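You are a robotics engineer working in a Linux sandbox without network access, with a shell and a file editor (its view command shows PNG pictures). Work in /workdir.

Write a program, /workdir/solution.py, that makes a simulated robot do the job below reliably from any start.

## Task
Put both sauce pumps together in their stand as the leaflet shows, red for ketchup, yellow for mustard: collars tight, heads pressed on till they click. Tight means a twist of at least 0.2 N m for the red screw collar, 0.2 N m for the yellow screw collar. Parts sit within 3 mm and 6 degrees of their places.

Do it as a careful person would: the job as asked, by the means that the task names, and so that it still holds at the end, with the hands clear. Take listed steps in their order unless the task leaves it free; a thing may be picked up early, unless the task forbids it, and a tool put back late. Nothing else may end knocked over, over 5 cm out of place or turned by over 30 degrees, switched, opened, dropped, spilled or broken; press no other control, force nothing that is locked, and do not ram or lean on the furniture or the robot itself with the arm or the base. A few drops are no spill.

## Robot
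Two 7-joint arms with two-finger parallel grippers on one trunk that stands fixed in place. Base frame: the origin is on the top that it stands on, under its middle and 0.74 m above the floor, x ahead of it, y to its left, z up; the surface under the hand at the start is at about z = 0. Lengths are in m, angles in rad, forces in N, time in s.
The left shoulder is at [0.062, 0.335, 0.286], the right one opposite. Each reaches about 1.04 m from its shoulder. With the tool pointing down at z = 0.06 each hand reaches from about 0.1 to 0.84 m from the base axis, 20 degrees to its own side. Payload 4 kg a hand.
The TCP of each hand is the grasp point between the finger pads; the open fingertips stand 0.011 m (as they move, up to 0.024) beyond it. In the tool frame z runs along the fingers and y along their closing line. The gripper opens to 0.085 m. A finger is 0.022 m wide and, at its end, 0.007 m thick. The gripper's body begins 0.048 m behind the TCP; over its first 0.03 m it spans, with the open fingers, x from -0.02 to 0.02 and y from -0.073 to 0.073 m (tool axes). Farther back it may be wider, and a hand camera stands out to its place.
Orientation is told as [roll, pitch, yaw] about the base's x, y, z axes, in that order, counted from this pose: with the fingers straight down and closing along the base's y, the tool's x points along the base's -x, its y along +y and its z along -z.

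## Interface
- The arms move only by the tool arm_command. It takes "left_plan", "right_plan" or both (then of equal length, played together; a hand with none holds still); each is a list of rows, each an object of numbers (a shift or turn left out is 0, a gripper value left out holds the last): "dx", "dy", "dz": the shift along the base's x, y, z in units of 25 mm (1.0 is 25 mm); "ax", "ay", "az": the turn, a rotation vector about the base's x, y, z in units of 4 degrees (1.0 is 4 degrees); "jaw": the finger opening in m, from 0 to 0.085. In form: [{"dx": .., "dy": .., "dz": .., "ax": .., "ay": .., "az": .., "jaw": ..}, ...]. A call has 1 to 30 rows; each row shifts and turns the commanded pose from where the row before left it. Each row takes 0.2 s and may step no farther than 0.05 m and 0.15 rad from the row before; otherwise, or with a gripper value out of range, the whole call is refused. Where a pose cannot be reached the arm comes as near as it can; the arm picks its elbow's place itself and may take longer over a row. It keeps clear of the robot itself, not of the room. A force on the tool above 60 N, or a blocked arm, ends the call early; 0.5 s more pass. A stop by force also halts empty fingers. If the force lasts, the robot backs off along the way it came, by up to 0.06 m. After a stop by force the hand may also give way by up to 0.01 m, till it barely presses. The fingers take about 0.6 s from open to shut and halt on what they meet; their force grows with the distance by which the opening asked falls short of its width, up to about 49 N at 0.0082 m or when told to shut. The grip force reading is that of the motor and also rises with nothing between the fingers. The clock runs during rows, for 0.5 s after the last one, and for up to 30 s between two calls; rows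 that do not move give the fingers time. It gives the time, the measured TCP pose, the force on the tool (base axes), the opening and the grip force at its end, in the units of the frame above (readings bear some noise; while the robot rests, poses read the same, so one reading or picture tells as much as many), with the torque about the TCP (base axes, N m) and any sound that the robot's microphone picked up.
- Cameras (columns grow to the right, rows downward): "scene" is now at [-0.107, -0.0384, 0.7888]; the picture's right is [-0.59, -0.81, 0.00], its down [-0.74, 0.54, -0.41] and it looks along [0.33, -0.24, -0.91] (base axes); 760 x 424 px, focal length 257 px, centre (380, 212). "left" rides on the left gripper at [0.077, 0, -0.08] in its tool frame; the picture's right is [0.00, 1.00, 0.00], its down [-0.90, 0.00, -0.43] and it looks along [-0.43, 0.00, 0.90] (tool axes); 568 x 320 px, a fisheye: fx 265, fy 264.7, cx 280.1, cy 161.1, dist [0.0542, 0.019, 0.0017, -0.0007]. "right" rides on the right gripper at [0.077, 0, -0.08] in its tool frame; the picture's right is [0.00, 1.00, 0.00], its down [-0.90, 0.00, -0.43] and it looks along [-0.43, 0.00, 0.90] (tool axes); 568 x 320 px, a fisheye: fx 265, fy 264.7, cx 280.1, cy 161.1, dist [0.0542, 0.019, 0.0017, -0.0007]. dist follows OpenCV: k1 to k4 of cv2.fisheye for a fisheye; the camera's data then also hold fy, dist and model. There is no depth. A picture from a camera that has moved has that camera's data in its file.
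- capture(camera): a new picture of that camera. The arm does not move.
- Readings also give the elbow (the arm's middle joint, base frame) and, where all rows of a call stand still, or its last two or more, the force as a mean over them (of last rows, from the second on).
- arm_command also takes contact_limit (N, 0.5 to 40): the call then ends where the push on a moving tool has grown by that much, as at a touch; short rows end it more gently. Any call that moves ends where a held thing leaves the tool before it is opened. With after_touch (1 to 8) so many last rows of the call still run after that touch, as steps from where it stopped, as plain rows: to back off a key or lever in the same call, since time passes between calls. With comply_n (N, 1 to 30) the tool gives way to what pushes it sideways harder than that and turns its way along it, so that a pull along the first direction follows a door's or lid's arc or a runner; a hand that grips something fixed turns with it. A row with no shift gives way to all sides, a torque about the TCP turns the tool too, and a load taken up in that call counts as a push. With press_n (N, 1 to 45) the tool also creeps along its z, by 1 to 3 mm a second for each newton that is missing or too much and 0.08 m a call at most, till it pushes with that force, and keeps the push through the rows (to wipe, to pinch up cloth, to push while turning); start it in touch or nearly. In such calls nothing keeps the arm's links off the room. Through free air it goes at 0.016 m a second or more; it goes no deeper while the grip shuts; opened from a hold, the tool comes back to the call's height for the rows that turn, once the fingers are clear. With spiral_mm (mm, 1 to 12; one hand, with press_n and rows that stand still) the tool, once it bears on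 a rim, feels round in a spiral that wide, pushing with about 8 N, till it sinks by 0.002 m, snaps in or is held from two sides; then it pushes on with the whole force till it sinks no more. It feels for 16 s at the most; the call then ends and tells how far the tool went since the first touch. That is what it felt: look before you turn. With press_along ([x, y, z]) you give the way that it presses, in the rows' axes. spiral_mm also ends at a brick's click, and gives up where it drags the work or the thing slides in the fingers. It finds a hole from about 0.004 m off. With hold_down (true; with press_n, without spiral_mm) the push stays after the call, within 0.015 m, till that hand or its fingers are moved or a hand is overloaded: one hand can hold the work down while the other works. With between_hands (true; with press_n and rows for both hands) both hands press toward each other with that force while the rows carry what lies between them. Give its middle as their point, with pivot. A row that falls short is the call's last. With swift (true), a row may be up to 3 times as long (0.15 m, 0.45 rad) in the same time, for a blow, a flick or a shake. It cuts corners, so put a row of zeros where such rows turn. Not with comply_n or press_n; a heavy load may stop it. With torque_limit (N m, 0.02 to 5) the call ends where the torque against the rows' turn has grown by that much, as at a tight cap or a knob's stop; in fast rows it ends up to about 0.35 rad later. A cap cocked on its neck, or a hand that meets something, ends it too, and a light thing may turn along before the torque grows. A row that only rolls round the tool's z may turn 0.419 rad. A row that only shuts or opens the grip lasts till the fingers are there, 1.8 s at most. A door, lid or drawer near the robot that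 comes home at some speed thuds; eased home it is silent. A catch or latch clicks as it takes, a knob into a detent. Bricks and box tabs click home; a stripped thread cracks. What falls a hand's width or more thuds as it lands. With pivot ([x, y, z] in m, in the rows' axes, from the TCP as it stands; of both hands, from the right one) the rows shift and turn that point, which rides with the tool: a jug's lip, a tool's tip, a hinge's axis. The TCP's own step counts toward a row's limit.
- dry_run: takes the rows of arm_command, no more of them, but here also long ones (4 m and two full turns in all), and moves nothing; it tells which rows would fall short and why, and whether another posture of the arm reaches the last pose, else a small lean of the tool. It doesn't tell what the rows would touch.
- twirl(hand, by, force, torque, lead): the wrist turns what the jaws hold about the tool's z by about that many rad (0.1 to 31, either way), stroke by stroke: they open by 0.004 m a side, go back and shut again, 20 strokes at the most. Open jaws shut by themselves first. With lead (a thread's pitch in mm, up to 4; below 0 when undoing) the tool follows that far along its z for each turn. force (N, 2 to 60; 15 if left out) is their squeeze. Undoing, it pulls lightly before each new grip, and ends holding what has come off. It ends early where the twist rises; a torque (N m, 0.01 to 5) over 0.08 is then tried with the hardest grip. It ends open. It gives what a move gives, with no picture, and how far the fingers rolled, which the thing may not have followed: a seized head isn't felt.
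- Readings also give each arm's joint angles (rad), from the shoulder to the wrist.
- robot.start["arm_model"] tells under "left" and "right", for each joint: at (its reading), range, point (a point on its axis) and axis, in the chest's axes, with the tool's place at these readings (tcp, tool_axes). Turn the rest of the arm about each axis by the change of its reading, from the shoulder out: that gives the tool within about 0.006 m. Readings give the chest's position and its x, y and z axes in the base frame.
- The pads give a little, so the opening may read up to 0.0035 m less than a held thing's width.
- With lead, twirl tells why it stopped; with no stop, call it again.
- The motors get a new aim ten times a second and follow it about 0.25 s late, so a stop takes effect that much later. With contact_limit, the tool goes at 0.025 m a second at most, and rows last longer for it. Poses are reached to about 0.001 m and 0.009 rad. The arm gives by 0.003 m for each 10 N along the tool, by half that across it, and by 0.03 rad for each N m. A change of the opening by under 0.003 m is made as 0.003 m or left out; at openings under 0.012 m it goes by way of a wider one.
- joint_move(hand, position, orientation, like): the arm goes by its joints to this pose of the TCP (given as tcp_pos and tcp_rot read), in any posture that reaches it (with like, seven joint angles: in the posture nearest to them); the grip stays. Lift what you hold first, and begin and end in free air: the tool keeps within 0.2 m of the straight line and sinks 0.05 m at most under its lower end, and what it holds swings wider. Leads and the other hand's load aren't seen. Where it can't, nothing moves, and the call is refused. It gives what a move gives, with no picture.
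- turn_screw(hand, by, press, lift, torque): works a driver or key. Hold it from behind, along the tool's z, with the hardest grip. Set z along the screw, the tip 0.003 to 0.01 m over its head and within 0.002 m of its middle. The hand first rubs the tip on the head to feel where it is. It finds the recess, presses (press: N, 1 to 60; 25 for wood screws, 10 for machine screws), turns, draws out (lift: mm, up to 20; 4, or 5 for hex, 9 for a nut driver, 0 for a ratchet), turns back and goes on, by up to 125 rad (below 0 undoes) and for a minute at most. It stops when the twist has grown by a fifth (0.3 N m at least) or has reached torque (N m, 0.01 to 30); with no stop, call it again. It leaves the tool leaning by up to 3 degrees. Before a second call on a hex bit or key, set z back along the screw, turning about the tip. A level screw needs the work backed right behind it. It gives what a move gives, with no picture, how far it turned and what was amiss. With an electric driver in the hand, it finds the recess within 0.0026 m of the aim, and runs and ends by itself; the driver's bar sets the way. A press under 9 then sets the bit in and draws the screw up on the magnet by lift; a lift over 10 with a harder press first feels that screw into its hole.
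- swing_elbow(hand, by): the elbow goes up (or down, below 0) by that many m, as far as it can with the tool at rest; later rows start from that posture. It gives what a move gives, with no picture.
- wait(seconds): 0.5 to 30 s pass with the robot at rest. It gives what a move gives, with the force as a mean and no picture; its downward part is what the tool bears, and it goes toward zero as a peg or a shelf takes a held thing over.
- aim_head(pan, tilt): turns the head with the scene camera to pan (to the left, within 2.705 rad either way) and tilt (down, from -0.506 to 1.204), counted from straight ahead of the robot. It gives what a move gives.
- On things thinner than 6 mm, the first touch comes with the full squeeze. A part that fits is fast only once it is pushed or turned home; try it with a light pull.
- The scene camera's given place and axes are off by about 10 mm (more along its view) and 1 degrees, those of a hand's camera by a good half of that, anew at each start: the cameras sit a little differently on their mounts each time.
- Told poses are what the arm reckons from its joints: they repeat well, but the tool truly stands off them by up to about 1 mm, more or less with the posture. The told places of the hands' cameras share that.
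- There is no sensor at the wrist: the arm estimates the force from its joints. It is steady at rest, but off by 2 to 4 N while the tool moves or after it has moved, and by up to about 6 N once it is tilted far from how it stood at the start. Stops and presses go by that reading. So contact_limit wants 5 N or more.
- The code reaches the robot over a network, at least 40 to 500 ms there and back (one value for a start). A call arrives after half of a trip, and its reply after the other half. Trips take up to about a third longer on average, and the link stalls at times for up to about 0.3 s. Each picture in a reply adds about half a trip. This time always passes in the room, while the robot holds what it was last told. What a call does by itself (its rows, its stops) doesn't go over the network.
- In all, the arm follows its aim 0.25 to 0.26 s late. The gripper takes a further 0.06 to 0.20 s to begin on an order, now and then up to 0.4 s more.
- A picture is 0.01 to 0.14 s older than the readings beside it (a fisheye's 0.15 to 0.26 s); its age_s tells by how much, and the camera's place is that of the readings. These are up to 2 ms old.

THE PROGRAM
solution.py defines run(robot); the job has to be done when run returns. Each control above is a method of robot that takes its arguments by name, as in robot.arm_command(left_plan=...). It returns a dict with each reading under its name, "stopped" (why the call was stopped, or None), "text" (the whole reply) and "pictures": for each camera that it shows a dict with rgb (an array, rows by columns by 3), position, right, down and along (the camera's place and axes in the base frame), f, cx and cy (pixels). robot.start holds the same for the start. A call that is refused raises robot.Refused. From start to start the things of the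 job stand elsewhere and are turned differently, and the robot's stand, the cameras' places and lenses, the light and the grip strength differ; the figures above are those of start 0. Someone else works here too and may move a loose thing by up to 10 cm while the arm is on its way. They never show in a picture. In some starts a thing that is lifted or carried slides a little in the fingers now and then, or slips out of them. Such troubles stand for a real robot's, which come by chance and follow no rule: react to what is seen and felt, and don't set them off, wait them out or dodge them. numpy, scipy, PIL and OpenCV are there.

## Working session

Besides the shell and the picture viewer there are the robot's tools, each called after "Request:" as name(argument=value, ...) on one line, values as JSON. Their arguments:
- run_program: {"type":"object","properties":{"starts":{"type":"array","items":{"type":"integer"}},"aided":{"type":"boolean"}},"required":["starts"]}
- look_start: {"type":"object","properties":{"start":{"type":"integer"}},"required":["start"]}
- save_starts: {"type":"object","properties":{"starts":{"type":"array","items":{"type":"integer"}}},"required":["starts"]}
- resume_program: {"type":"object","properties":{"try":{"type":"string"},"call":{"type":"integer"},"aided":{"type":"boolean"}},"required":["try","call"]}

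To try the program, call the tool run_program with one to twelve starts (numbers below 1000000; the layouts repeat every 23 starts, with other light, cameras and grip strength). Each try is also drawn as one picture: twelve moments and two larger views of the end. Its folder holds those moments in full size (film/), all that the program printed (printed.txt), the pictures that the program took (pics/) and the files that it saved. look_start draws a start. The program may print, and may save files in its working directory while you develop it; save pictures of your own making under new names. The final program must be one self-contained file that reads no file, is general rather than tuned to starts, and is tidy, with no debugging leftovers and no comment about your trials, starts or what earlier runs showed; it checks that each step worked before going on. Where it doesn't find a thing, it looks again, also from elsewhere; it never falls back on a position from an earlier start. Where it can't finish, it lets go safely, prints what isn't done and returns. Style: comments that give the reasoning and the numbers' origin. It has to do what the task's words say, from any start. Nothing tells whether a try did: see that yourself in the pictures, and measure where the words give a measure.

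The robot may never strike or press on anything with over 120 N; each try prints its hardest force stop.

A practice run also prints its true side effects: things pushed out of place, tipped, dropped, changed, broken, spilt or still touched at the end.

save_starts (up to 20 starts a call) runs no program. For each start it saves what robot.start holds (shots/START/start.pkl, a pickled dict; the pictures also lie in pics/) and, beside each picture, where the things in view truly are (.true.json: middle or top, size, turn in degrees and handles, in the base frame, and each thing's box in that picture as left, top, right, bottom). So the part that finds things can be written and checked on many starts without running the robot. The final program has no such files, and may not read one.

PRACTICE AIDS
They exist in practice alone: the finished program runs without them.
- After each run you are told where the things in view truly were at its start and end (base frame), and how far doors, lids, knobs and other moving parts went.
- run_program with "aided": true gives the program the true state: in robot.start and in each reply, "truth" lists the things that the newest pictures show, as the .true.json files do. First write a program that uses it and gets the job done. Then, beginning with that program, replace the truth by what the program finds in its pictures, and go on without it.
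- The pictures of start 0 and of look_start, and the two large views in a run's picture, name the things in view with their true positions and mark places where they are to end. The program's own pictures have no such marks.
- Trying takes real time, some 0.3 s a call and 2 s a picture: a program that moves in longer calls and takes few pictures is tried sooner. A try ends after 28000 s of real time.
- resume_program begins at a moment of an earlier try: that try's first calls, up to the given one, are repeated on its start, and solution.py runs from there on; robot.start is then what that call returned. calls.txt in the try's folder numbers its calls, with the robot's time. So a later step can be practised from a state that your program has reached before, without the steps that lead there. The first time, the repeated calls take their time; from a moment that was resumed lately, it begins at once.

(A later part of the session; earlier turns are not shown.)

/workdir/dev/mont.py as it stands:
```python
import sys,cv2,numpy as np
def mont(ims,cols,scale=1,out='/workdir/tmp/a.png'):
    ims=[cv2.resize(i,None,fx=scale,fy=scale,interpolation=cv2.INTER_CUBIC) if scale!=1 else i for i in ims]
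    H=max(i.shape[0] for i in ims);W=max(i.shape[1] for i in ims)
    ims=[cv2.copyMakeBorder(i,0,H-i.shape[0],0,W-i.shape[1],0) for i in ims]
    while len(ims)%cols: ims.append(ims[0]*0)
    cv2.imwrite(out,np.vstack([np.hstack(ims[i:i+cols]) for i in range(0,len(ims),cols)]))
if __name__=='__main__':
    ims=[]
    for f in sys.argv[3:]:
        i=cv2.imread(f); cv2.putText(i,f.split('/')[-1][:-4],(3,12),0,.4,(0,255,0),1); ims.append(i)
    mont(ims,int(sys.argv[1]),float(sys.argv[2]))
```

```bash
cd /workdir && cat src/55_find.py && cat dev/log.py dev/lib.py dev/ed.py
```

```text
# ---------------------------------------------------------------- finding things

GRID = 0.0025  # about one and a half pixels of a survey picture
TILE = 4  # the lens is worked out once for so many cells each way


def unexplained(view, known):
    """A copy of a view in which the edges and colours of things already known are masked, like the robot."""
    mask = cv2.erode(view.free, np.ones((5, 5)), borderValue=0)
    for thing in filter(view.faces, known):
        for piece in [thing, *thing.marks]:
            for pixel in visible_edges(piece, view, ())[1].round().astype(int).tolist():
                cv2.circle(mask, pixel, 3, 0, -1)
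            if piece.colour in SAUCES or piece.kind in (LEAFLET, MAST.kind):
                for solid in piece.kind.solids:
                    points = piece.pose(solid.skin(0.02))
                    pixels = view.project(points[view.pose.local(points)[:, 2] > 0]).astype(np.int32)
                    if len(pixels):
                        cv2.fillConvexPoly(mask, cv2.convexHull(pixels), 0)
    view = copy.copy(view)
    view.free = mask
    return view


def balance(camera, views):
    """Find the colour cast. The steel counter is grey; the floor and the paper are warmer, the boards few."""
    points = np.mgrid[0.1:0.7:0.01, -0.4:0.4:0.01, 0:1].reshape(3, -1).T
    pixels = [(view, view.project(points)) for view in views if view.camera is camera]
    rgb = np.vstack([sample(view.smooth, at[view.shows(at)]) for view, at in pixels])
    logs = np.log(rgb[(rgb.min(1) > 60) & (rgb.max(1) < 245) & has_colour(rgb, None)])
    logs -= logs.mean(1, keepdims=True)
    cool = np.argsort(logs[:, 2] - logs[:, 0])[int(0.55 * len(logs)):int(0.8 * len(logs))]
    camera.gains = camera.gains * np.exp(-np.median(logs[cool], axis=0))


class Chart:
    """What several views say about level planes over a patch of the counter.

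    A rim shows at the same place in all views only on the plane at its own height, so clutter at other
    heights (the floor, the leaflet's drawings) fades in the mean.
    """

    def __init__(self, views, low, high, known=(), blur=0.002):
        self.views, self.layers = [unexplained(view, known) for view in views], {}
        self.low, self.blur = np.array(low[:2]), blur
        self.shape = tuple(TILE * np.ceil((high[:2] - self.low) / GRID / TILE).astype(int)[::-1])

    def _sight(self, view, level):
        """The part of the grid that a view sees steeply enough, its pixels, and how far each counts."""
        height = view.pose.p[2] - level * MM
        corners = (view.pose.p[:2] - self.low + 1.6 * abs(height) * np.array([[-1], [1]])) / GRID / TILE
        (x0, y0), (x1, y1) = corners.clip([[0], [1]], np.array(self.shape[::-1]) // TILE - [[1], [0]]).astype(int)
        x1, y1 = max(x1, x0 + 1), max(y1, y0 + 1)
        cells = TILE * np.dstack(np.meshgrid(np.arange(x0, x1), np.arange(y0, y1))) + (TILE - 1) / 2
        points = np.insert(self.low + GRID * cells, 2, level * MM, axis=2)
        steep = height / np.linalg.norm(points - view.pose.p, axis=2)
        coarse = np.dstack([view.project(points), (5 * (steep - 0.55)).clip(0, 1)]).astype(np.float32)
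        fine = cv2.resize(coarse, None, fx=TILE, fy=TILE)
        pixels = np.ascontiguousarray(fine[..., :2])
        weight = fine[..., 2] * cv2.remap(view.free, pixels, None, cv2.INTER_LINEAR)
        return np.s_[TILE * y0:TILE * y1, TILE * x0:TILE * x1], pixels, weight

    def layer(self, what, level):
        """The share of views with a colour at each place. "edges" gives their direction, as cos and sin of twice it."""
        if (what, level) not in self.layers:
            total, seen = np.zeros((2, *self.shape), np.float32), np.full(self.shape, 0.3, np.float32)
            for view in self.views:
                part, pixels, weight = self._sight(view, level)
                if what == "edges":
                    grey = cv2.remap(view.grey, pixels, None, cv2.INTER_LINEAR)
                    gx, gy = (cv2.Sobel(grey, -1, *order, scale=1 / 8) for order in ((1, 0), (0, 1)))
                    gain = weight / (gx * gx + gy * gy + 6 ** 2)  # a step of 12 grey levels counts half
                    values = gain * (gx * gx - gy * gy), gain * 2 * gx * gy
                else:
                    values = [weight * cv2.remap(view.coloured(what), pixels, None, cv2.INTER_LINEAR)]
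                for plane, value in zip(total, values):
                    plane[part] += value
                seen[part] += weight
            self.layers[what, level] = [cv2.GaussianBlur(plane / seen, (0, 0), self.blur / GRID)
                                        for plane in total[:1 + (what == "edges")]]
        return self.layers[what, level]

    def score(self, probes, yaw):
        """How well a shape, given by points on its rims, fits at each place in this yaw."""
        total, R = np.zeros(self.shape, np.float32), turn(yaw * EZ)
        for colour, point, normal in probes:
            (x, y, z), (nx, ny, _) = R @ point, R @ normal
            level = 4 * round(z / 0.004)
            if colour is None:
                terms = zip(self.layer("edges", level), (0, 0), (nx * nx - ny * ny, 2 * nx * ny))
            else:  # the colour is to be there inside the rim, and gone outside it
                side = 0.001 + 1.2 * self.blur
                terms = zip([self.layer(colour, level)[0]] * 2, (-side, side), (1, -1))
            for layer, side, weight in terms:
                i, j = round((y + side * ny) / GRID), round((x + side * nx) / GRID)
                into, out_of = (np.s_[max(-s * i, 0):self.shape[0] - max(s * i, 0),
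                                      max(-s * j, 0):self.shape[1] - max(s * j, 0)] for s in (1, -1))
                cv2.scaleAdd(layer[out_of], weight / len(probes), total[into], total[into])
        return total

    def guesses(self, thing, rest, count):
        """The best places for a thing in one of its rest poses."""
        kind, probes = thing.kind, rim_probes(thing.at(rest))
        repeats = kind.symmetry if rest.tilt == 0 else 1
        yaws = np.arange(0, 2 * np.pi / repeats, 2.5 * self.blur / min(kind.radius, 0.08)) if repeats else [0.0]
        best, best_yaw = np.zeros((2, *self.shape), np.float32)
        for yaw in yaws:
            score = self.score(probes, yaw)
            if rest.tilt > 1:  # a long edge, such as the counter's, suits a lying thing all along its length
                length = (turn(yaw * EZ) @ rest.axis * kind.height / GRID)[1::-1].astype(int)
                score -= sum(np.roll(score, way * length, (0, 1)) for way in (-1, 1)).clip(0) / 2
            best_yaw[score > best], best = yaw, np.maximum(best, score)
        peaks = (best == ndimage.maximum_filter(best, int(kind.radius / GRID))) & (best > 0.35 * best.max())
        cells = np.argwhere(peaks)[np.argsort(-best[peaks])[:count]]
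        return [thing.at(Pose.flat(*self.low + GRID * np.array([j, i]), 0, best_yaw[i, j]) @ rest) for i, j in cells]


def rim_probes(thing, most=60):
    """Level edges as seen from straight above: (colour, point, outward normal)."""
    probes, eye = [], thing.middle + 10 * EZ + [0.01, 0.003, 0]
    for piece in thing.marks if thing.kind is LEAFLET else [thing]:
        found = [solid.edges(piece.pose.local(eye), 0.004) for solid in piece.kind.solids]
        points, tangents, normals, _ = map(np.concatenate, zip(*found))
        points, tangents, normals = piece.pose(points), tangents @ piece.pose.R.T, normals @ piece.pose.R.T
        normals = unit(normals * [1, 1, 0])
        keep = (np.abs(tangents[:, 2]) < 0.9) & (piece.crossed(points + 1e-4 * normals, eye) < 0.0004)
        if piece.colour in CHROMA:  # only the outline shows in a mask of the colour
            beside = points + 0.003 * normals
            keep &= (piece.crossed(beside, beside - 0.03 * EZ) == 0) & (piece.crossed(beside, eye) == 0)
        probes += [(piece.colour, point, normal) for point, normal in zip(points[keep], normals[keep])]
    return [probes[i] for i in np.unique(np.linspace(0, len(probes) - 1, most).round().astype(int))]


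def ground(points, known):
    """The height of the plate or board under each point, or of the counter."""
    height = np.zeros(len(points))
    for thing in known:
        if thing.kind in (STAND, *BOARDS):
            plate = thing.kind.solids[0]
            height[plate.distance(thing.pose.local(points) * [1, 1, 0]) <= 0] = plate.z1
    return height


def tees(known):
    return [Pose(board.pose(spot * MM)) for board, spot in on_boards(TEE, known)]


def overlap(thing, known):
    """How deep a thing would stick in the others; below 0, the gap to the nearest."""
    near = [other for other in known
            if np.linalg.norm(other.middle - thing.middle) < other.kind.radius + thing.kind.radius]
    return -min([min(a.distance(b.skin).min(), a.distance(b.pose(b.kind.core)).min() - 0.005)
                 for other in near for a, b in ((thing, other), (other, thing))], default=0.05)


def has_room(thing, known):
    """Whether a thing can be there at all. A collar's open skirt may hang over a plate's corner."""
    plates = [other for other in known if other.kind in (STAND, *BOARDS)]
    if any(other.kind is thing.kind and np.linalg.norm(other.middle - thing.middle) < thing.kind.solids[0].a
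           for other in known):
        return False
    return overlap(thing, plates) < 0.008 and overlap(thing, [other for other in known if other not in plates]) < 0.004


def settled(thing, known):
    """The thing in its nearest rest pose, on what lies under it."""
    def lean(rest):
        if thing.kind.symmetry == 0:
            return abs(thing.pose.tilt - rest.tilt)
        return np.arccos(np.clip(np.abs(rest.R[2, :2]) @ np.abs(thing.pose.R[2, :2]) + rest.R[2, 2] * thing.pose.R[2, 2], -1, 1))

    rest, up = min(thing.kind.rests, key=lean), thing.pose.R[2]
    sideways = unit(up * [1, 1, 0]) if thing.kind.symmetry == 0 else np.sign(up) * np.abs(unit(rest.R[2] * [1, 1, 0]))
    up = np.sin(rest.tilt) * sideways + np.cos(rest.tilt) * EZ
    pose = thing.pose.turned(turn_vector(turn_onto(thing.pose.R @ up, EZ)), thing.middle)
    skin = pose(thing.kind.skin)
    for tee in tees(known) if thing.kind is BALL else ():
        if np.linalg.norm((tee.p - pose.p)[:2]) < 0.007:
            return thing.at(pose.shifted((tee.p[2] - pose.p[2]) * EZ))
    return thing.at(pose.shifted(-(skin[:, 2] - ground(skin, known)).min() * EZ))


def measure(thing, views, known, reaches=(5, 4, 3, 2, 1.5)):
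    """Fit a loose thing. It is taken to rest flat, unless the pictures clearly show it leaning on something.

    Returns the thing as fitted, the share of its edges that are borne out, and their number.
    """
    views = [view for view in views if view.faces(thing)]

    def fitted(pose, slack):
        trial = thing.at(pose)
        fit([([trial], slack)], views, known, reaches)
        return trial, *support(trial, views, known)

    options = [fitted(settled(thing, known).pose, spread(5, 0.1, 0.1, 8))]
    flat, share, _ = options[0]
    if thing.kind is BARREL and flat.pose.tilt > 1 and share > 0.3:  # only its few end edges place it lengthwise
        options += [fitted(flat.pose.shifted(way * flat.pose.axis), spread(5, 0.1, 0.1, 8)) for way in (-0.005, 0.005)]
    best = max(options, key=lambda option: option[1])
    if overlap(thing, known) > -0.012:
        free, share, n = fitted(thing.pose.shifted(best[0].middle - flat.middle), spread(5, 2, 8, 8))
        far, angle = free.pose.apart(settled(free, known).pose)
        if (far > 0.005 or angle > 3 * DEG) and overlap(free, known) > -0.004 and share > best[1] + 0.02:
            return free, share, n
    return best


def variants(guess, known):
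    """A chart tells neither the ends of a long thing apart, nor whether a tall one leans on a bay's rim."""
    guess = settled(guess, known)
    yield guess
    if guess.kind in BOARDS:
        mirrored = Thing(BOARDS[guess.kind is BOARDS[0]], guess.pose, guess.colour)
        yield mirrored
        yield mirrored.at(guess.pose.turned(np.pi * EZ))
    if guess.kind in (STAND, *BOARDS) or guess.pose.tilt > 1 and guess.kind is not SPRING:
        yield guess.at(guess.pose.turned(np.pi * EZ, guess.middle))
        if guess.kind is BARREL:  # it may be its body alone that suits the chart
            yield guess.at(guess.pose.turned(np.pi * EZ, guess.pose(0.08 * EZ)))
    elif guess.kind in (BARREL, PLUNGER) and overlap(guess, [thing for thing in known if thing.kind is STAND]) > -0.01:
        for heading in np.arange(6) * 60 * DEG:
            yield guess.at(guess.pose.turned(turn(heading * EZ) @ EX * 18 * DEG, guess.pose(guess.kind.height * EZ)))


def identify(chart, wanted, known, count=1, likely=()):
    """Things like the wanted one that aren't known yet, the best first, as (support, thing).

    At the `likely` poses a faint sign of it is enough.
    """
    rests = wanted.kind.rests
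    if wanted.kind in (BARREL, JAR):  # on a plate; a colour shows at any height, but edges only at their own
        rests = rests + [rest.shifted(0.009 * EZ) for rest in rests]
    guesses = [(guess, 0) for rest in rests for guess in chart.guesses(wanted, rest, count + 2)]
    options = []
    for guess, bonus in guesses + [(wanted.at(pose), 0.25) for pose in likely]:
        for thing in variants(guess, known):
            if overlap(thing, known) < 0.009:
                thing, share, n = measure(thing, chart.views, known)
                options.append((share * n / (n + 10) + bonus, thing))
    found = []
    for share, thing in sorted(options, key=lambda option: -option[0]):
        if has_room(thing, [*known, *(other for _, other in found)]):
            found.append((share, thing))
    return found


def shows_in_bore(kind, barrel, view):
    """Whether a picture taken straight down a barrel's bore shows a ball in it, or a spring."""
    def rings(radii, z):
        circle = turn(np.outer(np.arange(36) * 10 * DEG, EZ)) @ EX
        return sample(view.grey, view.project(barrel.pose((np.multiply.outer(radii, circle) + z * EZ) * MM)))

    if kind is BALL:  # it is some 4 times as bright as the floor round it; the empty seat is darker than that floor
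        return np.median(rings([1, 2, 3], 75)) > 1.5 * np.median(rings([7.5], 68))
    profiles = rings(np.arange(5, 11, 0.25), 108)  # the top coil is a bright ridge; a bare wall only brightens outward
    troughs = np.maximum(np.minimum.accumulate(profiles), np.minimum.accumulate(profiles[::-1])[::-1])
    return (profiles - troughs).max(0).mean() > 6


# dev only: a log of what the program believes, beside the truth when the run is aided
import time as _time
_LOG = open('log.txt', 'w'); _TRUTH = {}; _CELL = []
def _v(x, k=1000, d=1): return '[' + ' '.join(f'{a:.{d}f}' for a in np.ravel(x) * k) + ']'
def log(*a):
    c = _CELL[0]; print(f"{c.readings['t']:.0f}s #{c.calls} v{getattr(c, 'count', -1)}", *a, file=_LOG, flush=True)
_call = Cell.call
def _logged_call(self, name, **k):
< truncated lines 270-306 >
...t, [view], self.cell.things)
    log('  load', f'{sh:.2f}/{n:.0f}', 'moved', _v(h.hold(t.kind.middle) - s(t.kind.middle)), _v(turn_vector(h.hold.R @ s.R.T), 1 / DEG), _true(t))
_wrap(Job, 'review_load', _load, lambda self, h, v: h.hold)
def _host(r, s, self, host, views, *part):
    sh, n = support(r, views, [*part, *self.counter.others(host, *part)])
    log('  host', r, f'{sh:.2f}/{n:.0f}', 'moved', _v(r.pose.p - host.pose.p), f'{(r.pose.yaw - host.pose.yaw) / DEG:.1f}', _true(r))
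_wrap(Job, 'sight_host', _host)
_wrap(Job, 'lower', lambda r, s, self, h, goal, *a, **k: log('  lower', r, 'from', s, 'to', _v(h.pose.p - goal.p), 'F', _v(h.read('contact_force'), 1)), lambda self, h, goal, *a, **k: _v(h.pose.p - goal.p) + _v(turn_vector(h.pose.R @ goal.R.T), 1 / DEG) + ' M' + _v(h.read('moment'), 1, 2))
_wrap(Job, 'tip_in', lambda r, s, self, h, goal, *a, **k: log('  tip_in', r, 'to', _v(h.pose.p - goal.p), _v(turn_vector(h.pose.R @ goal.R.T), 1 / DEG), 'F', _v(h.read('contact_force'), 1), 'M', _v(h.read('moment'), 1, 2)))
_wrap(Hand, 'push', lambda r, s, h, f, **k: log('   push', f, *k, s, 'moved', _v(h.pose.p - h._p0), 'F', _v(h.read('contact_force'), 1)), lambda h, f, **k: (setattr(h, '_p0', h.pose.p), 'F' + _v(h.read('contact_force'), 1) + ' M' + _v(h.read('moment'), 1, 2))[1])
_wrap(Job, 'inspect', lambda r, s, self, h, part, place, *a: log('  inspect', part, r and _six(r), r and _true(part, place.pose @ r)))
_wrap(Job, 'press', lambda h, s, self, head: log('  pressed', self.cell.heard))
_wrap(Job, 'over_pump', None, lambda self, part: log(' over_pump', part))
_wrap(Job, 'check_bore', lambda r, s, self, h, part, b: log('  in bore', part))
_wrap(Job, 'set_down', None, lambda self, h: log(' set_down', h.load))
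_init = Trouble.__init__
def _trouble(self, *a):
    _init(self, *a)
    if _CELL: log('TROUBLE', *a)
Trouble.__init__ = _trouble
import sys,pickle,glob,time,json,os; sys.path.insert(0,'/workdir/dev')
from mont import mont
for _f in sorted(glob.glob('/workdir/src/*.py')): exec(compile(open(_f).read(),_f,'exec'))
np.set_printoptions(precision=3,suppress=True,linewidth=170)
def six(x): return Pose(np.array(x[:3])*MM,turn(np.array(x[3:6])*DEG))
def start_of(n): return pickle.load(open(f'/workdir/shots/{n%23}/start.pkl','rb'))
def tool_of(last,h): return Pose(last[h+'_tcp_pos'],Rotation.from_euler('xyz',last[h+'_tcp_rot']).as_matrix()@TOOL_DOWN)
_arms={}
def bulk_of(last,cam):
    out=[]
    for h in HANDS:
        if h not in _arms: _arms[h]=Arm(start_of(0),h)
        P=tool_of(last,h); A=_arms[h]
        out+=[carried(gripper(min(max(last[h+'_finger_gap'],0),.085)),P.p[None],P.R[None])[0],A.link_balls(np.array(last[h+'_joint angles']))[0,:None if h!=cam else -4],[[*A.shoulder[:2],z,.048] for z in np.arange(.04,.3,.03)]]
    return np.vstack(out)
def cams_of(mounts=None):
    C={n:Camera(n) for n in ('left','right','scene')}
    for n,m in (mounts or {}).items(): C[n].mount=m
    return C
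def load(f,C=None):
    d=pickle.load(open(f,'rb')); cam=d['camera']
    if C is None:
        C=cams_of({cam:Pose(*d['mount'])} if d['mount'] else None); C[cam].gains=d.get('gains',C[cam].gains)
    v=View(d['pic'],C[cam],bulk_of(d['last'],cam))
    v.name=f; v.data=d; return v
def views_of(run,mounts=None,cams=HANDS,bal=True,n=None):
    C=cams_of(mounts)
    vs=[v for v in (load(f,C) for f in sorted(glob.glob(f'/workdir/runs/{run}/v???.pkl'))[:n]) if v.camera.name in cams]
    if bal:
        for c in cams: balance(C[c],vs[:16])
        for v in vs: v.develop()
    return vs
def shown(v): return (v.rgb[:,:,::-1]*(.6+.4*v.free[...,None])).astype(np.uint8)
M3={'right':six([-0.95,-0.38,-7.33,.93,.08,.73]),'left':six([6.07,.88,-1.09,-.19,-.01,-.14])}
C3=cams_of(M3)
def load_old(f,cam='right'):
    d=pickle.load(open(f,'rb')); v=View(d['pic'],C3[cam],bulk_of(d['last'],cam)); v.name=f; v.data=d; return v
def crop(v,things,others=(),z=4,pad=10,reach=2,draw=True):
    things=[t for t in things if v.faces(t)]
    if not things: return np.zeros((10,10,3),np.uint8)
    uv=np.vstack([v.project(t.pose(t.kind.skin)) for t in things])
    lo,hi=np.maximum(uv.min(0)-pad,0).astype(int),np.minimum(uv.max(0)+pad,v.size).astype(int)
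    if (hi-lo).min()<3: return np.zeros((10,10,3),np.uint8)
    if z>20: z=z/(hi-lo).max()
    im=cv2.resize(shown(v)[lo[1]:hi[1],lo[0]:hi[0]],None,fx=z,fy=z,interpolation=cv2.INTER_CUBIC)
    for t in things if draw else ():
        P,px,ac,lit,inner=visible_edges(t,v,[o for o in [*things,*others] if o is not t])
        if not len(P): continue
        o,c=find_edges(v,t.colour,px,ac,lit,inner,reach)
        for a,b,w in zip(px,px+o[:,None]*ac,c):
            A=tuple(((a-lo+.5)*z-.5).round().astype(int).tolist()); B=tuple(((b-lo+.5)*z-.5).round().astype(int).tolist())
            if w>.3: cv2.line(im,A,B,(0,200,0),1)
            cv2.circle(im,A,1,(255,60,0) if w>.3 else (255,0,255),-1)
    return im
BOARD=BOARDS[0]
NAMES={'sauce jar':'JAR','jar lid':'LID','pump barrel':'BARREL','valve ball':'BALL','pump spring':'SPRING','plunger':'PLUNGER','screw collar':'COLLAR','pump head':'HEAD','drying board':'BOARD','leaflet':'LEAFLET'}
def from_truth(t):
    n=t['name']; col=n.split()[0] if n.split()[0] in SAUCES else None
    k=globals().get(NAMES.get(n[len(col)+1:] if col else n,'_none'))
    if k is None: return None
    col=col or {'SPRING':'wire','BOARD':'blue'}.get(k.name.upper())
    R=turn(EZ*t['yaw']*DEG)
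    c=np.array([0,-.0305 if k is HEAD else 0,t['size'][2]/2])
    th=Thing(k,Pose(np.array(t['centre'])-R@c,R),col); th.true_tilt=t['tilt']; th.true_centre=np.array(t['centre']); return th
def truth_things(tr): return [x for x in map(from_truth,tr) if x]
RUNS={int(r.split('start')[1])%23:r.split('/')[-1] for r in sorted(glob.glob('/workdir/runs/01[345]_start*'))}
def all_truth(vs):
    T=[]
    for v in vs:
        for t in truth_things(v.data['truth'] or []):
            if not any(o.kind is t.kind and np.linalg.norm(o.pose.p-t.pose.p)<.01 for o in T): T.append(t)
    for t in T:
        if t.kind is BOARD:
            b=[t.pose.local(o.middle) for o in T if o.kind is BALL and np.linalg.norm(o.middle-t.middle)<.07]
            if b and b[0][0]<0 or not b and support(Thing(BOARDS[1],t.pose,'blue'),vs)[0]>support(t,vs)[0]: t.kind=BOARDS[1]
    return T
def to_six(P): return np.r_[P.p/MM,turn_vector(P.R)/DEG]
def mount_of(vs,cam):
    v=[v for v in vs if v.camera.name==cam][0]; return v.told.inverse()@v.pose
def cal_views(L):
    m=pickle.load(open('/workdir/tmp/mounts.pkl','rb'))[L]; return views_of(RUNS[L],{c:six(x) for c,x in m.items()})
def cams(vs): return list({v.camera.name:v.camera for v in vs}.values())
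def truth_all(L,vs):
    ST=pickle.load(open('/workdir/tmp/stands.pkl','rb')); T=all_truth(vs)+[Thing(STAND,Pose(*ST[L]).shifted(-ST[L][0][2]*EZ))]; T[-1].true_tilt=0; return T
def best_views(vs,t,n,b=8): return sorted([v for v in vs if v.faces(t) and v.shows(v.project(t.middle[None]),b)[0]],key=lambda v:np.linalg.norm(v.pose.p-t.middle))[:n]
KINDS={k.name:k for k in (*STEPS,STAND,LEAFLET,BOARDS[0])}
def things_of(v): return [Thing(KINDS[n],Pose(p,R),c) for n,c,p,R in v.data['things']]
def held_of(v):
    for h,(n,c,p,R) in v.data['holds'].items(): return Thing(KINDS[n],tool_of(v.data['last'],h)@Pose(p,R),c)
def logged(run,pat):
    import re
    return [(f[:-7]+f'v{int(l.split()[2][1:]):03d}.pkl',l) for f in sorted(glob.glob(f'/workdir/runs/{run}/log.txt')) for l in open(f) if re.search(pat,l)]
def nearest_truth(v,t):
    T=[x for x in truth_things(v.data['truth'] or []) if x.kind is t.kind]
    return min(T,key=lambda x:np.linalg.norm(x.true_centre-t.middle)) if T else None
def tile(ims,cols,out='/workdir/tmp/a.png'):
    h,w=max(i.shape[0] for i in ims),max(i.shape[1] for i in ims); im=np.zeros((h*-(-len(ims)//cols),w*cols,3),np.uint8)
    for k,i in enumerate(ims): im[k//cols*h:k//cols*h+i.shape[0],k%cols*w:k%cols*w+i.shape[1]]=i
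    cv2.imwrite(out,im)
def around(v,p,r,z,things=(),raw=False):
    c=v.project(p); M=np.array([[z,0,z*(r-c[0])],[0,z,z*(r-c[1])]]); im=cv2.warpAffine(v.rgb[:,:,::-1] if raw else shown(v),M,(int(2*r*z),)*2,flags=cv2.INTER_CUBIC)
    for t in things:
        for a in visible_edges(t,v,())[1]: cv2.circle(im,tuple((a*z+M[:,2]).round().astype(int).tolist()),1,(0,0,255),-1)
    return im
def sub(f,a,b,n=1):
    f='/workdir/'+f; s=open(f).read(); assert s.count(a)>=1,(f,a); open(f,'w').write(s.replace(a,b) if n==0 else s.replace(a,b,n))
def between(f,a,b,new):
    f='/workdir/'+f; s=open(f).read(); i=s.index(a); j=s.index(b,i) if b else len(s); open(f,'w').write(s[:i]+new+s[j:])
```

```bash
cd /workdir && grep -n "lid" -A0 runs/019_start121/log.txt | head -30; grep -h -A8 "leave.*lid" runs/019_start*/log.txt | grep -E "lower|push" | cut -c1-200 | head -90
```

```text
31:364s #179 v39 ===== red lid cpu 68
32:364s #179 v39  take red lid right [855 -200 13] lean 30 cost 3 grip 7 open 56
33:374s #182 v40   review red lid True 0.89/145 moved [-1.6 0.5 -0.1] err[-0.8 0.8 -0.5] tilt 0.0/0 yaw -116.9/-117.0
34:378s #185 v41   review red lid True 0.68/209 moved [0.3 0.5 0.0] err[-0.5 1.3 -0.5] tilt 0.0/0 yaw -117.1/-117.0
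35:383s #189 v42   review red lid True 0.68/215 moved [0.0 0.1 -0.0] err[-0.5 1.4 -0.5] tilt 0.0/0 yaw -117.1/-117.0
--
38:391s #195 v43  leave red lid at jar [532 -107 100] lean 30 drop 0
--
47:422s #216 v47   inspect red lid [-1.8 -0.6 1.9][5.0 0.7 179.8] err[-0.6 0.5 -0.7] tilt 3.2/8 yaw -45.0/-45.0
48:423s #217 v47 ===== yellow lid cpu 73
49:423s #217 v47  take yellow lid right [423 111 13] lean 0 cost 0 grip 1 open 56
50:430s #220 v48   review yellow lid True 0.94/179 moved [0.2 -0.7 -0.2] err[0.1 0.4 -0.5] tilt 0.0/0 yaw 42.9/-137.0
51:434s #223 v49   review yellow lid True 0.75/174 moved [-1.0 -1.2 0.0] err[-0.8 -0.8 -0.5] tilt 0.0/0 yaw 42.9/-137.0
52:439s #227 v50   review yellow lid True 0.79/148 moved [-0.1 -0.3 -0.0] err[-0.9 -1.0 -0.5] tilt 0.0/0 yaw 42.8/-137.0
--
55:447s #233 v51  leave yellow lid at jar [458 -34 100] lean 0 drop 0
--
62:478s #253 v55   inspect yellow lid [0.1 -0.5 -0.0][1.6 -0.0 -179.8] err[-0.3 0.7 0.3] tilt 1.1/0 yaw -44.5/136.0
--
70:501s #270 v59  leave barrel at red lid [534 -108 14] lean 0 drop 7
--
72:507s #274 v60   host red lid 0.77/168 moved [0.2 -0.3 -0.1] 0.1 err[-0.2 0.2 -2.7] tilt 0.0/8 yaw -45.0/-45.0
--
74:510s #277 v61   host red lid 0.79/158 moved [0.4 -0.6 -0.1] 0.1 err[-0.1 -0.2 -2.7] tilt 0.0/8 yaw -44.9/-45.0
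--
91:652s #347 v79  leave barrel at red lid [534 -108 14] lean 0 drop 7
--
93:659s #351 v80   host red lid 0.59/163 moved [1.4 -1.2 0.1] -0.4 err[-0.1 0.3 -2.5] tilt 0.1/8 yaw -45.4/-46.0
--
95:662s #354 v81   host red lid 0.64/161 moved [1.3 -1.1 0.1] -0.3 err[-0.2 0.4 -2.5] tilt 0.2/8 yaw -45.4/-46.0
506s #287 v63    push 20 F[-1.0 -3.6 4.4] M[0.26 0.01 -0.08] moved [-0.3 0.0 -1.1] F [-5.0 -4.3 19.1]
506s #287 v63   lower True from [-0.1 0.1 10.8][-0.2 -0.1 -0.1] M[0.16 -0.02 -0.03] to [0.5 -0.1 -0.2] F [-5.0 -4.3 19.1]
581s #325 v71    push 20 F[-0.5 -2.8 4.1] M[0.33 -0.02 -0.13] moved [0.1 0.4 -2.5] F [-2.8 -6.0 20.5]
581s #325 v71   lower True from [-0.4 0.1 11.5][0.1 -0.2 0.2] M[0.21 0.29 0.05] to [0.3 0.1 -0.7] F [-2.8 -6.0 20.5]
633s #363 v79   lower True from [0.0 0.3 109.5][0.0 -0.1 -0.1] M[0.29 0.04 0.12] to [0.6 0.5 -2.1] F [-0.3 -1.1 -0.7]
689s #399 v87   lower True from [-0.5 0.1 112.2][0.1 0.2 -0.2] M[0.47 0.18 0.10] to [0.1 0.1 -0.8] F [-0.6 -1.7 -0.5]
447s #210 v45    push 16 F[0.6 0.2 1.9] M[0.18 0.16 0.15] moved [0.1 0.1 0.0] F [-1.5 -0.8 15.4]
451s #211 v45    push 16 spiral_mm F[-1.5 -0.8 15.4] M[0.08 0.21 0.07] moved [-1.2 -1.7 -7.1] F [0.9 0.6 2.0]
505s #250 v53    push 16 F[-0.4 -0.8 1.9] M[0.39 -0.04 0.48] moved [0.8 0.2 -1.2] F [-2.1 -1.6 14.6]
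509s #251 v53    push 16 spiral_mm F[-2.1 -1.6 14.6] M[0.30 0.26 0.45] moved [0.2 0.7 -6.5] F [-1.9 -1.9 1.2]
562s #288 v61   lower True from [-0.4 -0.0 109.7][-0.1 -0.1 0.2] M[0.34 0.15 0.05] to [0.2 -0.0 -1.5] F [-0.7 0.2 1.9]
640s #327 v69   lower True from [-0.3 0.2 102.6][0.1 0.2 -0.1] M[-0.01 0.51 0.05] to [-0.6 -0.1 0.9] F [-0.2 0.2 1.8]
435s #250 v55   lower True from [0.5 -0.2 4.3][0.0 0.1 0.1] M[0.05 0.34 -0.37] to [-0.6 0.2 0.5] F [0.4 3.0 4.2]
479s #284 v61    push 20 F[0.4 0.9 7.0] M[0.08 0.39 0.01] moved [0.2 0.0 -2.6] F [-3.8 2.3 18.2]
479s #284 v61   lower True from [0.1 -0.5 10.3][0.2 -0.1 -0.2] M[-0.16 0.36 0.09] to [0.7 0.2 -0.3] F [-3.8 2.3 18.2]
550s #327 v69    push 16 F[0.2 -1.1 7.7] M[0.09 -0.09 -0.10] moved [-0.9 0.1 -2.4] F [-2.8 -2.8 12.5]
567s #328 v69    push 16 spiral_mm F[-2.8 -2.8 12.5] M[0.29 -0.01 -0.04] moved [0.6 -4.1 -0.3] F [0.4 11.5 5.5]
568s #329 v69   lower False from [0.1 -0.5 10.5][0.1 0.2 0.1] M[0.11 0.31 0.14] to [0.9 -3.1 2.5] F [1.0 9.9 5.8]
715s #402 v80   lower True from [-0.2 0.4 109.0][-0.1 0.4 -0.0] M[-0.24 0.17 0.02] to [-0.2 0.2 -1.6] F [1.4 0.8 1.0]
764s #438 v88   lower True from [-0.0 0.0 108.8][-0.1 0.1 -0.0] M[-0.22 0.59 0.05] to [-0.2 -0.2 -1.2] F [2.2 0.3 1.0]
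317s #195 v45    push 16 F[-0.6 2.5 1.9] M[-0.30 -0.08 0.15] moved [0.4 -0.8 -5.9] F [-0.8 -0.9 10.5]
318s #196 v45    push 20 F[-0.8 -0.9 10.5] M[0.03 0.20 0.00] moved [-0.1 0.0 -0.9] F [-0.1 -1.6 18.6]
318s #196 v45   lower True from [-0.5 0.1 10.8][0.1 0.1 -0.1] M[0.12 0.40 0.08] to [1.1 -0.4 -0.6] F [-0.1 -1.6 18.6]
362s #233 v53    push 20 F[0.1 1.0 3.0] M[0.06 -0.30 0.20] moved [-0.2 0.2 -1.9] F [-4.1 -1.8 18.7]
362s #233 v53   lower True from [-0.1 0.5 11.0][-0.1 -0.2 0.1] M[0.01 -0.05 0.09] to [0.2 0.3 -0.8] F [-4.1 -1.8 18.7]
408s #269 v61   lower True from [0.0 -0.0 109.9][-0.3 -0.1 -0.0] M[0.20 0.16 0.06] to [0.1 0.3 -0.7] F [0.7 0.1 1.0]
465s #307 v69   lower True from [-0.2 0.3 112.8][-0.1 -0.0 -0.0] M[0.08 0.07 -0.08] to [-0.8 0.4 -1.5] F [2.4 -1.0 2.8]
412s #238 v52    push 16 F[0.6 1.7 1.4] M[-0.23 0.10 0.07] moved [1.4 -0.2 -3.5] F [-0.2 -0.5 10.8]
429s #239 v52    push 16 spiral_mm F[-0.2 -0.5 10.8] M[-0.27 0.16 0.29] moved [-2.2 -3.8 -3.1] F [3.1 9.8 6.9]
431s #241 v52    push 20 F[1.0 6.0 7.1] M[-0.10 0.06 0.17] moved [0.9 1.0 -0.7] F [0.8 6.1 19.4]
480s #279 v60    push 16 F[-2.0 1.5 8.6] M[-0.34 -0.44 0.17] moved [0.5 0.3 -0.4] F [-2.5 0.5 14.2]
496s #280 v60    push 16 spiral_mm F[-2.5 0.5 14.2] M[-0.51 -0.52 0.25] moved [1.0 -5.8 -4.5] F [0.4 6.2 9.1]
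499s #282 v60    push 20 F[-1.1 -0.5 11.3] M[-0.29 -0.45 0.32] moved [-0.3 0.3 -0.1] F [-3.0 -0.8 19.6]
500s #283 v60   lower True from [0.1 -0.2 11.0][-0.2 -0.0 0.1] M[-0.22 0.02 0.36] to [0.2 -3.7 -1.9] F [-4.4 -3.8 20.3]
557s #321 v68   lower True from [0.3 -0.1 112.8][0.1 0.1 -0.0] M[-0.18 -0.08 0.11] to [0.4 0.0 -0.4] F [-1.2 1.3 0.7]
607s #359 v76   lower True from [0.5 -0.0 110.3][-0.1 -0.2 0.1] M[-0.29 -0.21 0.09] to [0.3 0.2 -1.2] F [-0.7 1.1 1.5]
409s #206 v45    push 16 F[-1.0 -0.1 1.9] M[-0.06 -0.17 0.00] moved [-0.5 1.3 -4.0] F [-3.2 0.1 8.7]
411s #207 v45    push 20 F[-3.2 0.1 8.7] M[-0.05 -0.27 -0.06] moved [-0.1 -0.1 -0.4] F [-7.9 -2.6 18.7]
411s #207 v45   lower True from [0.2 0.3 10.0][0.1 -0.1 -0.1] M[-0.09 0.10 0.10] to [0.1 1.4 1.9] F [-7.9 -2.6 18.7]
464s #244 v53    push 20 F[-0.1 0.0 2.7] M[0.02 0.05 0.07] moved [0.1 0.1 -0.9] F [-4.7 -2.4 20.4]
464s #244 v53   lower True from [0.3 -0.2 10.7][0.1 0.0 0.2] M[-0.24 0.01 0.03] to [0.1 0.1 -1.0] F [-4.7 -2.4 20.4]
529s #283 v61    push 10 spiral_mm F[0.4 0.6 -2.1] M[-0.07 0.06 0.03] moved [1.0 -0.7 -34.7] F [0.5 1.4 -0.5]
529s #283 v61   lower True from [-0.2 -0.6 107.7][-0.1 -0.2 0.3] M[-0.10 0.29 0.08] to [1.4 0.3 1.6] F [0.5 1.4 -0.5]
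688s #358 v81    push 10 spiral_mm F[2.1 -0.7 0.0] M[0.08 0.27 -0.10] moved [-0.8 -0.3 -1.5] F [1.1 1.4 7.5]
688s #358 v81   lower False from [0.2 0.1 109.2][0.1 0.1 -0.2] M[-0.05 0.16 0.00] to [-0.5 -0.6 59.6] F [1.1 1.4 7.5]
880s #429 v92    push 10 spiral_mm F[0.6 -1.2 0.1] M[0.09 0.16 -0.02] moved [2.2 0.2 -0.8] F [-0.5 2.4 8.4]
881s #430 v92   lower False from [0.4 0.1 109.4][0.0 0.2 0.2] M[0.03 -0.13 -0.06] to [2.0 0.6 59.3] F [1.7 2.6 7.9]
1202s #553 v114   lower True from [0.2 -0.4 110.3][-0.1 0.0 0.1] M[0.05 0.11 0.17] to [0.3 0.2 2.0] F [-0.5 -1.4 5.2]
814s #387 v86    push 16 F[-1.5 1.4 5.5] M[-0.01 -0.02 0.28] moved [0.1 -0.2 -3.2] F [-3.5 1.9 15.0]
815s #388 v86    push 20 F[-3.5 1.9 15.0] M[0.22 0.13 0.22] moved [0.2 0.0 0.0] F [-4.4 2.3 18.9]
815s #388 v86   lower True from [0.1 0.5 10.5][-0.2 -0.2 -0.1] M[0.10 0.18 0.10] to [0.7 0.4 -0.6] F [-4.4 2.3 18.9]
889s #430 v94    push 16 F[-0.5 -1.2 5.3] M[0.41 0.07 0.00] moved [0.0 1.9 -0.7] F [-1.7 -3.9 11.9]
906s #431 v94    push 16 spiral_mm F[-1.7 -3.9 11.9] M[1.06 -0.02 -0.01] moved [-0.1 -0.9 0.5] F [2.5 -0.4 4.1]
907s #432 v94   lower False from [0.6 -0.0 10.9][0.2 0.1 -0.1] M[0.07 -0.03 -0.09] to [-0.6 1.9 3.8] F [2.0 -1.0 4.7]
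1012s #485 v103   lower True from [0.1 0.4 110.3][-0.2 0.2 -0.0] M[0.08 -0.01 0.02] to [-0.3 -0.2 -1.8] F [0.7 -0.2 -1.2]
1079s #523 v111   lower True from [-0.5 -0.3 109.2][0.0 0.3 -0.1] M[0.04 0.05 0.02] to [-0.4 0.5 -0.5] F [-0.5 0.7 0.4]
497s #259 v58    push 16 F[0.5 -2.4 -0.1] M[0.34 0.16 -0.01] moved [0.7 0.2 -2.3] F [-2.7 -3.6 13.6]
514s #260 v58    push 16 spiral_mm F[-2.7 -3.6 13.6] M[0.58 0.09 0.04] moved [-2.1 -0.8 -4.3] F [-3.3 1.9 6.2]
516s #261 v58    push 20 F[-3.3 1.9 6.2] M[0.73 -0.04 0.08] moved [0.3 -0.3 -0.5] F [-7.0 -0.7 20.7]
572s #298 v66    push 20 F[-2.2 -2.8 5.0] M[0.24 -0.15 0.12] moved [0.5 0.6 -2.0] F [-4.2 -2.8 19.6]
572s #298 v66   lower True from [-0.0 0.2 9.8][0.1 0.0 -0.1] M[0.34 -0.10 0.14] to [0.9 0.8 -0.6] F [-4.2 -2.8 19.6]
629s #334 v74   lower True from [0.1 0.3 108.4][0.3 0.2 0.1] M[0.26 0.36 0.06] to [0.3 -0.3 -0.0] F [1.2 -0.9 0.0]
688s #372 v82   lower True from [0.1 -0.2 108.7][-0.1 -0.0 -0.0] M[0.11 0.27 -0.06] to [0.4 -0.3 -1.1] F [-0.4 0.8 -0.4]
353s #217 v51    push 20 F[-1.9 0.7 4.2] M[0.14 -0.27 0.27] moved [0.6 0.1 -3.3] F [-3.1 -2.1 19.3]
353s #217 v51   lower True from [-0.3 -0.3 10.3][0.1 0.2 0.0] M[-0.15 -0.12 0.08] to [0.7 0.5 -1.5] F [-3.1 -2.1 19.3]
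404s #253 v59    push 20 F[1.2 -1.8 1.9] M[0.35 0.19 0.36] moved [0.2 -0.2 -0.8] F [-6.1 -6.4 21.1]
404s #253 v59   lower True from [-0.1 0.0 11.2][-0.1 0.1 0.2] M[-0.05 -0.17 0.28] to [-0.1 0.4 -1.0] F [-6.1 -6.4 21.1]
450s #289 v67   lower True from [-0.2 0.4 108.8][0.1 0.2 0.1] M[0.11 -0.08 0.17] to [-0.5 0.0 -1.0] F [1.0 0.0 -0.1]
499s #326 v75   lower True from [0.4 0.3 109.3][-0.2 -0.1 -0.2] M[0.03 0.08 0.19] to [0.2 0.4 -1.6] F [-1.0 1.0 0.2]
367s #199 v45    push 20 F[-1.3 -0.8 3.5] M[0.26 -0.18 -0.10] moved [0.1 0.1 -1.5] F [-6.4 -3.6 19.7]
367s #199 v45   lower True from [0.1 0.2 11.4][0.1 -0.1 0.2] M[0.28 -0.27 -0.02] to [0.7 0.2 -0.6] F [-6.4 -3.6 19.7]
421s #237 v53    push 16 F[-2.0 -2.2 7.1] M[0.60 -0.15 0.03] moved [0.5 -0.5 -1.3] F [-3.1 -4.1 14.1]
438s #238 v53    push 16 spiral_mm F[-3.1 -4.1 14.1] M[0.60 0.10 -0.04] moved [-6.6 0.2 -5.7] F [6.4 -2.8 6.4]
441s #240 v53    push 20 F[-1.2 -4.0 8.4] M[0.33 -0.12 -0.03] moved [1.2 -0.2 -0.3] F [-3.4 -6.1 19.3]
442s #241 v53   lower True from [0.0 0.3 10.9][0.2 0.1 0.2] M[0.37 -0.24 0.05] to [-2.9 1.3 -3.6] F [-6.1 -5.7 21.2]
497s #277 v61   lower True from [-0.1 0.1 109.5][0.0 -0.2 0.3] M[0.22 -0.12 -0.12] to [0.0 0.1 -1.5] F [-0.9 -0.6 1.0]
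553s #315 v69   lower True from [0.2 -0.1 109.2][0.2 0.0 0.1] M[-0.10 -0.34 -0.12] to [-0.1 -0.2 -0.9] F [-0.3 -1.3 0.9]
743s #435 v81   lower True from [0.0 0.2 4.9][0.3 -0.1 -0.1] M[-0.11 0.23 -0.16] to [0.2 0.1 1.2] F [-0.1 2.1 7.1]
784s #467 v87    push 16 F[-2.0 0.8 8.8] M[-0.17 -0.13 -0.15] moved [0.7 -0.2 -3.1] F [-2.9 1.5 13.0]
786s #468 v87    push 20 F[-2.9 1.5 13.0] M[0.02 -0.23 -0.02] moved [-0.1 0.0 0.0] F [-6.0 2.5 19.9]
786s #468 v87   lower True from [-0.2 0.2 10.4][0.2 0.1 0.1] M[-0.36 -0.07 0.14] to [0.5 0.2 -0.4] F [-6.0 2.5 19.9]
876s #516 v95    push 16 F[-1.3 -1.4 4.5] M[-0.04 -0.20 -0.07] moved [0.1 0.1 -3.8] F [-3.5 -2.8 12.4]
877s #517 v95    push 20 F[-3.5 -2.8 12.4] M[-0.33 -0.21 0.03] moved [-0.1 0.0 0.0] F [-5.8 -5.5 19.7]
877s #517 v95   lower True from [-0.4 -1.0 10.8][0.2 0.0 -0.1] M[-0.07 -0.24 -0.09] to [0.4 1.0 -0.6] F [-5.8 -5.5 19.7]
952s #562 v103   lower True from [0.1 -0.2 110.9][0.1 0.1 0.1] M[-0.12 0.13 -0.05] to [0.3 -0.2 -2.1] F [-1.9 0.3 2.2]
1006s #602 v111   lower True from [0.0 -0.5 110.2][0.2 0.3 -0.3] M[-0.38 -0.26 -0.17] to [-0.2 -0.2 -1.3] F [-0.1 -0.6 3.3]
378s #201 v45    push 16 F[-2.0 -1.7 6.0] M[0.45 -0.35 0.08] moved [0.2 1.1 -3.3] F [-4.7 -1.9 16.2]
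379s #202 v45    push 20 F[-4.7 -1.9 16.2] M[0.37 -0.23 -0.11] moved [0.3 0.3 -0.3] F [-4.7 -1.5 20.0]
380s #203 v45   lower True from [-0.2 -0.5 10.8][-0.2 -0.1 -0.1] M[0.41 0.09 0.16] to [1.0 1.8 1.7] F [-4.0 -1.4 19.9]
440s #242 v53    push 20 F[0.7 -2.0 2.8] M[0.17 -0.16 0.04] moved [-0.2 0.4 -2.8] F [-1.9 -3.2 18.7]
```

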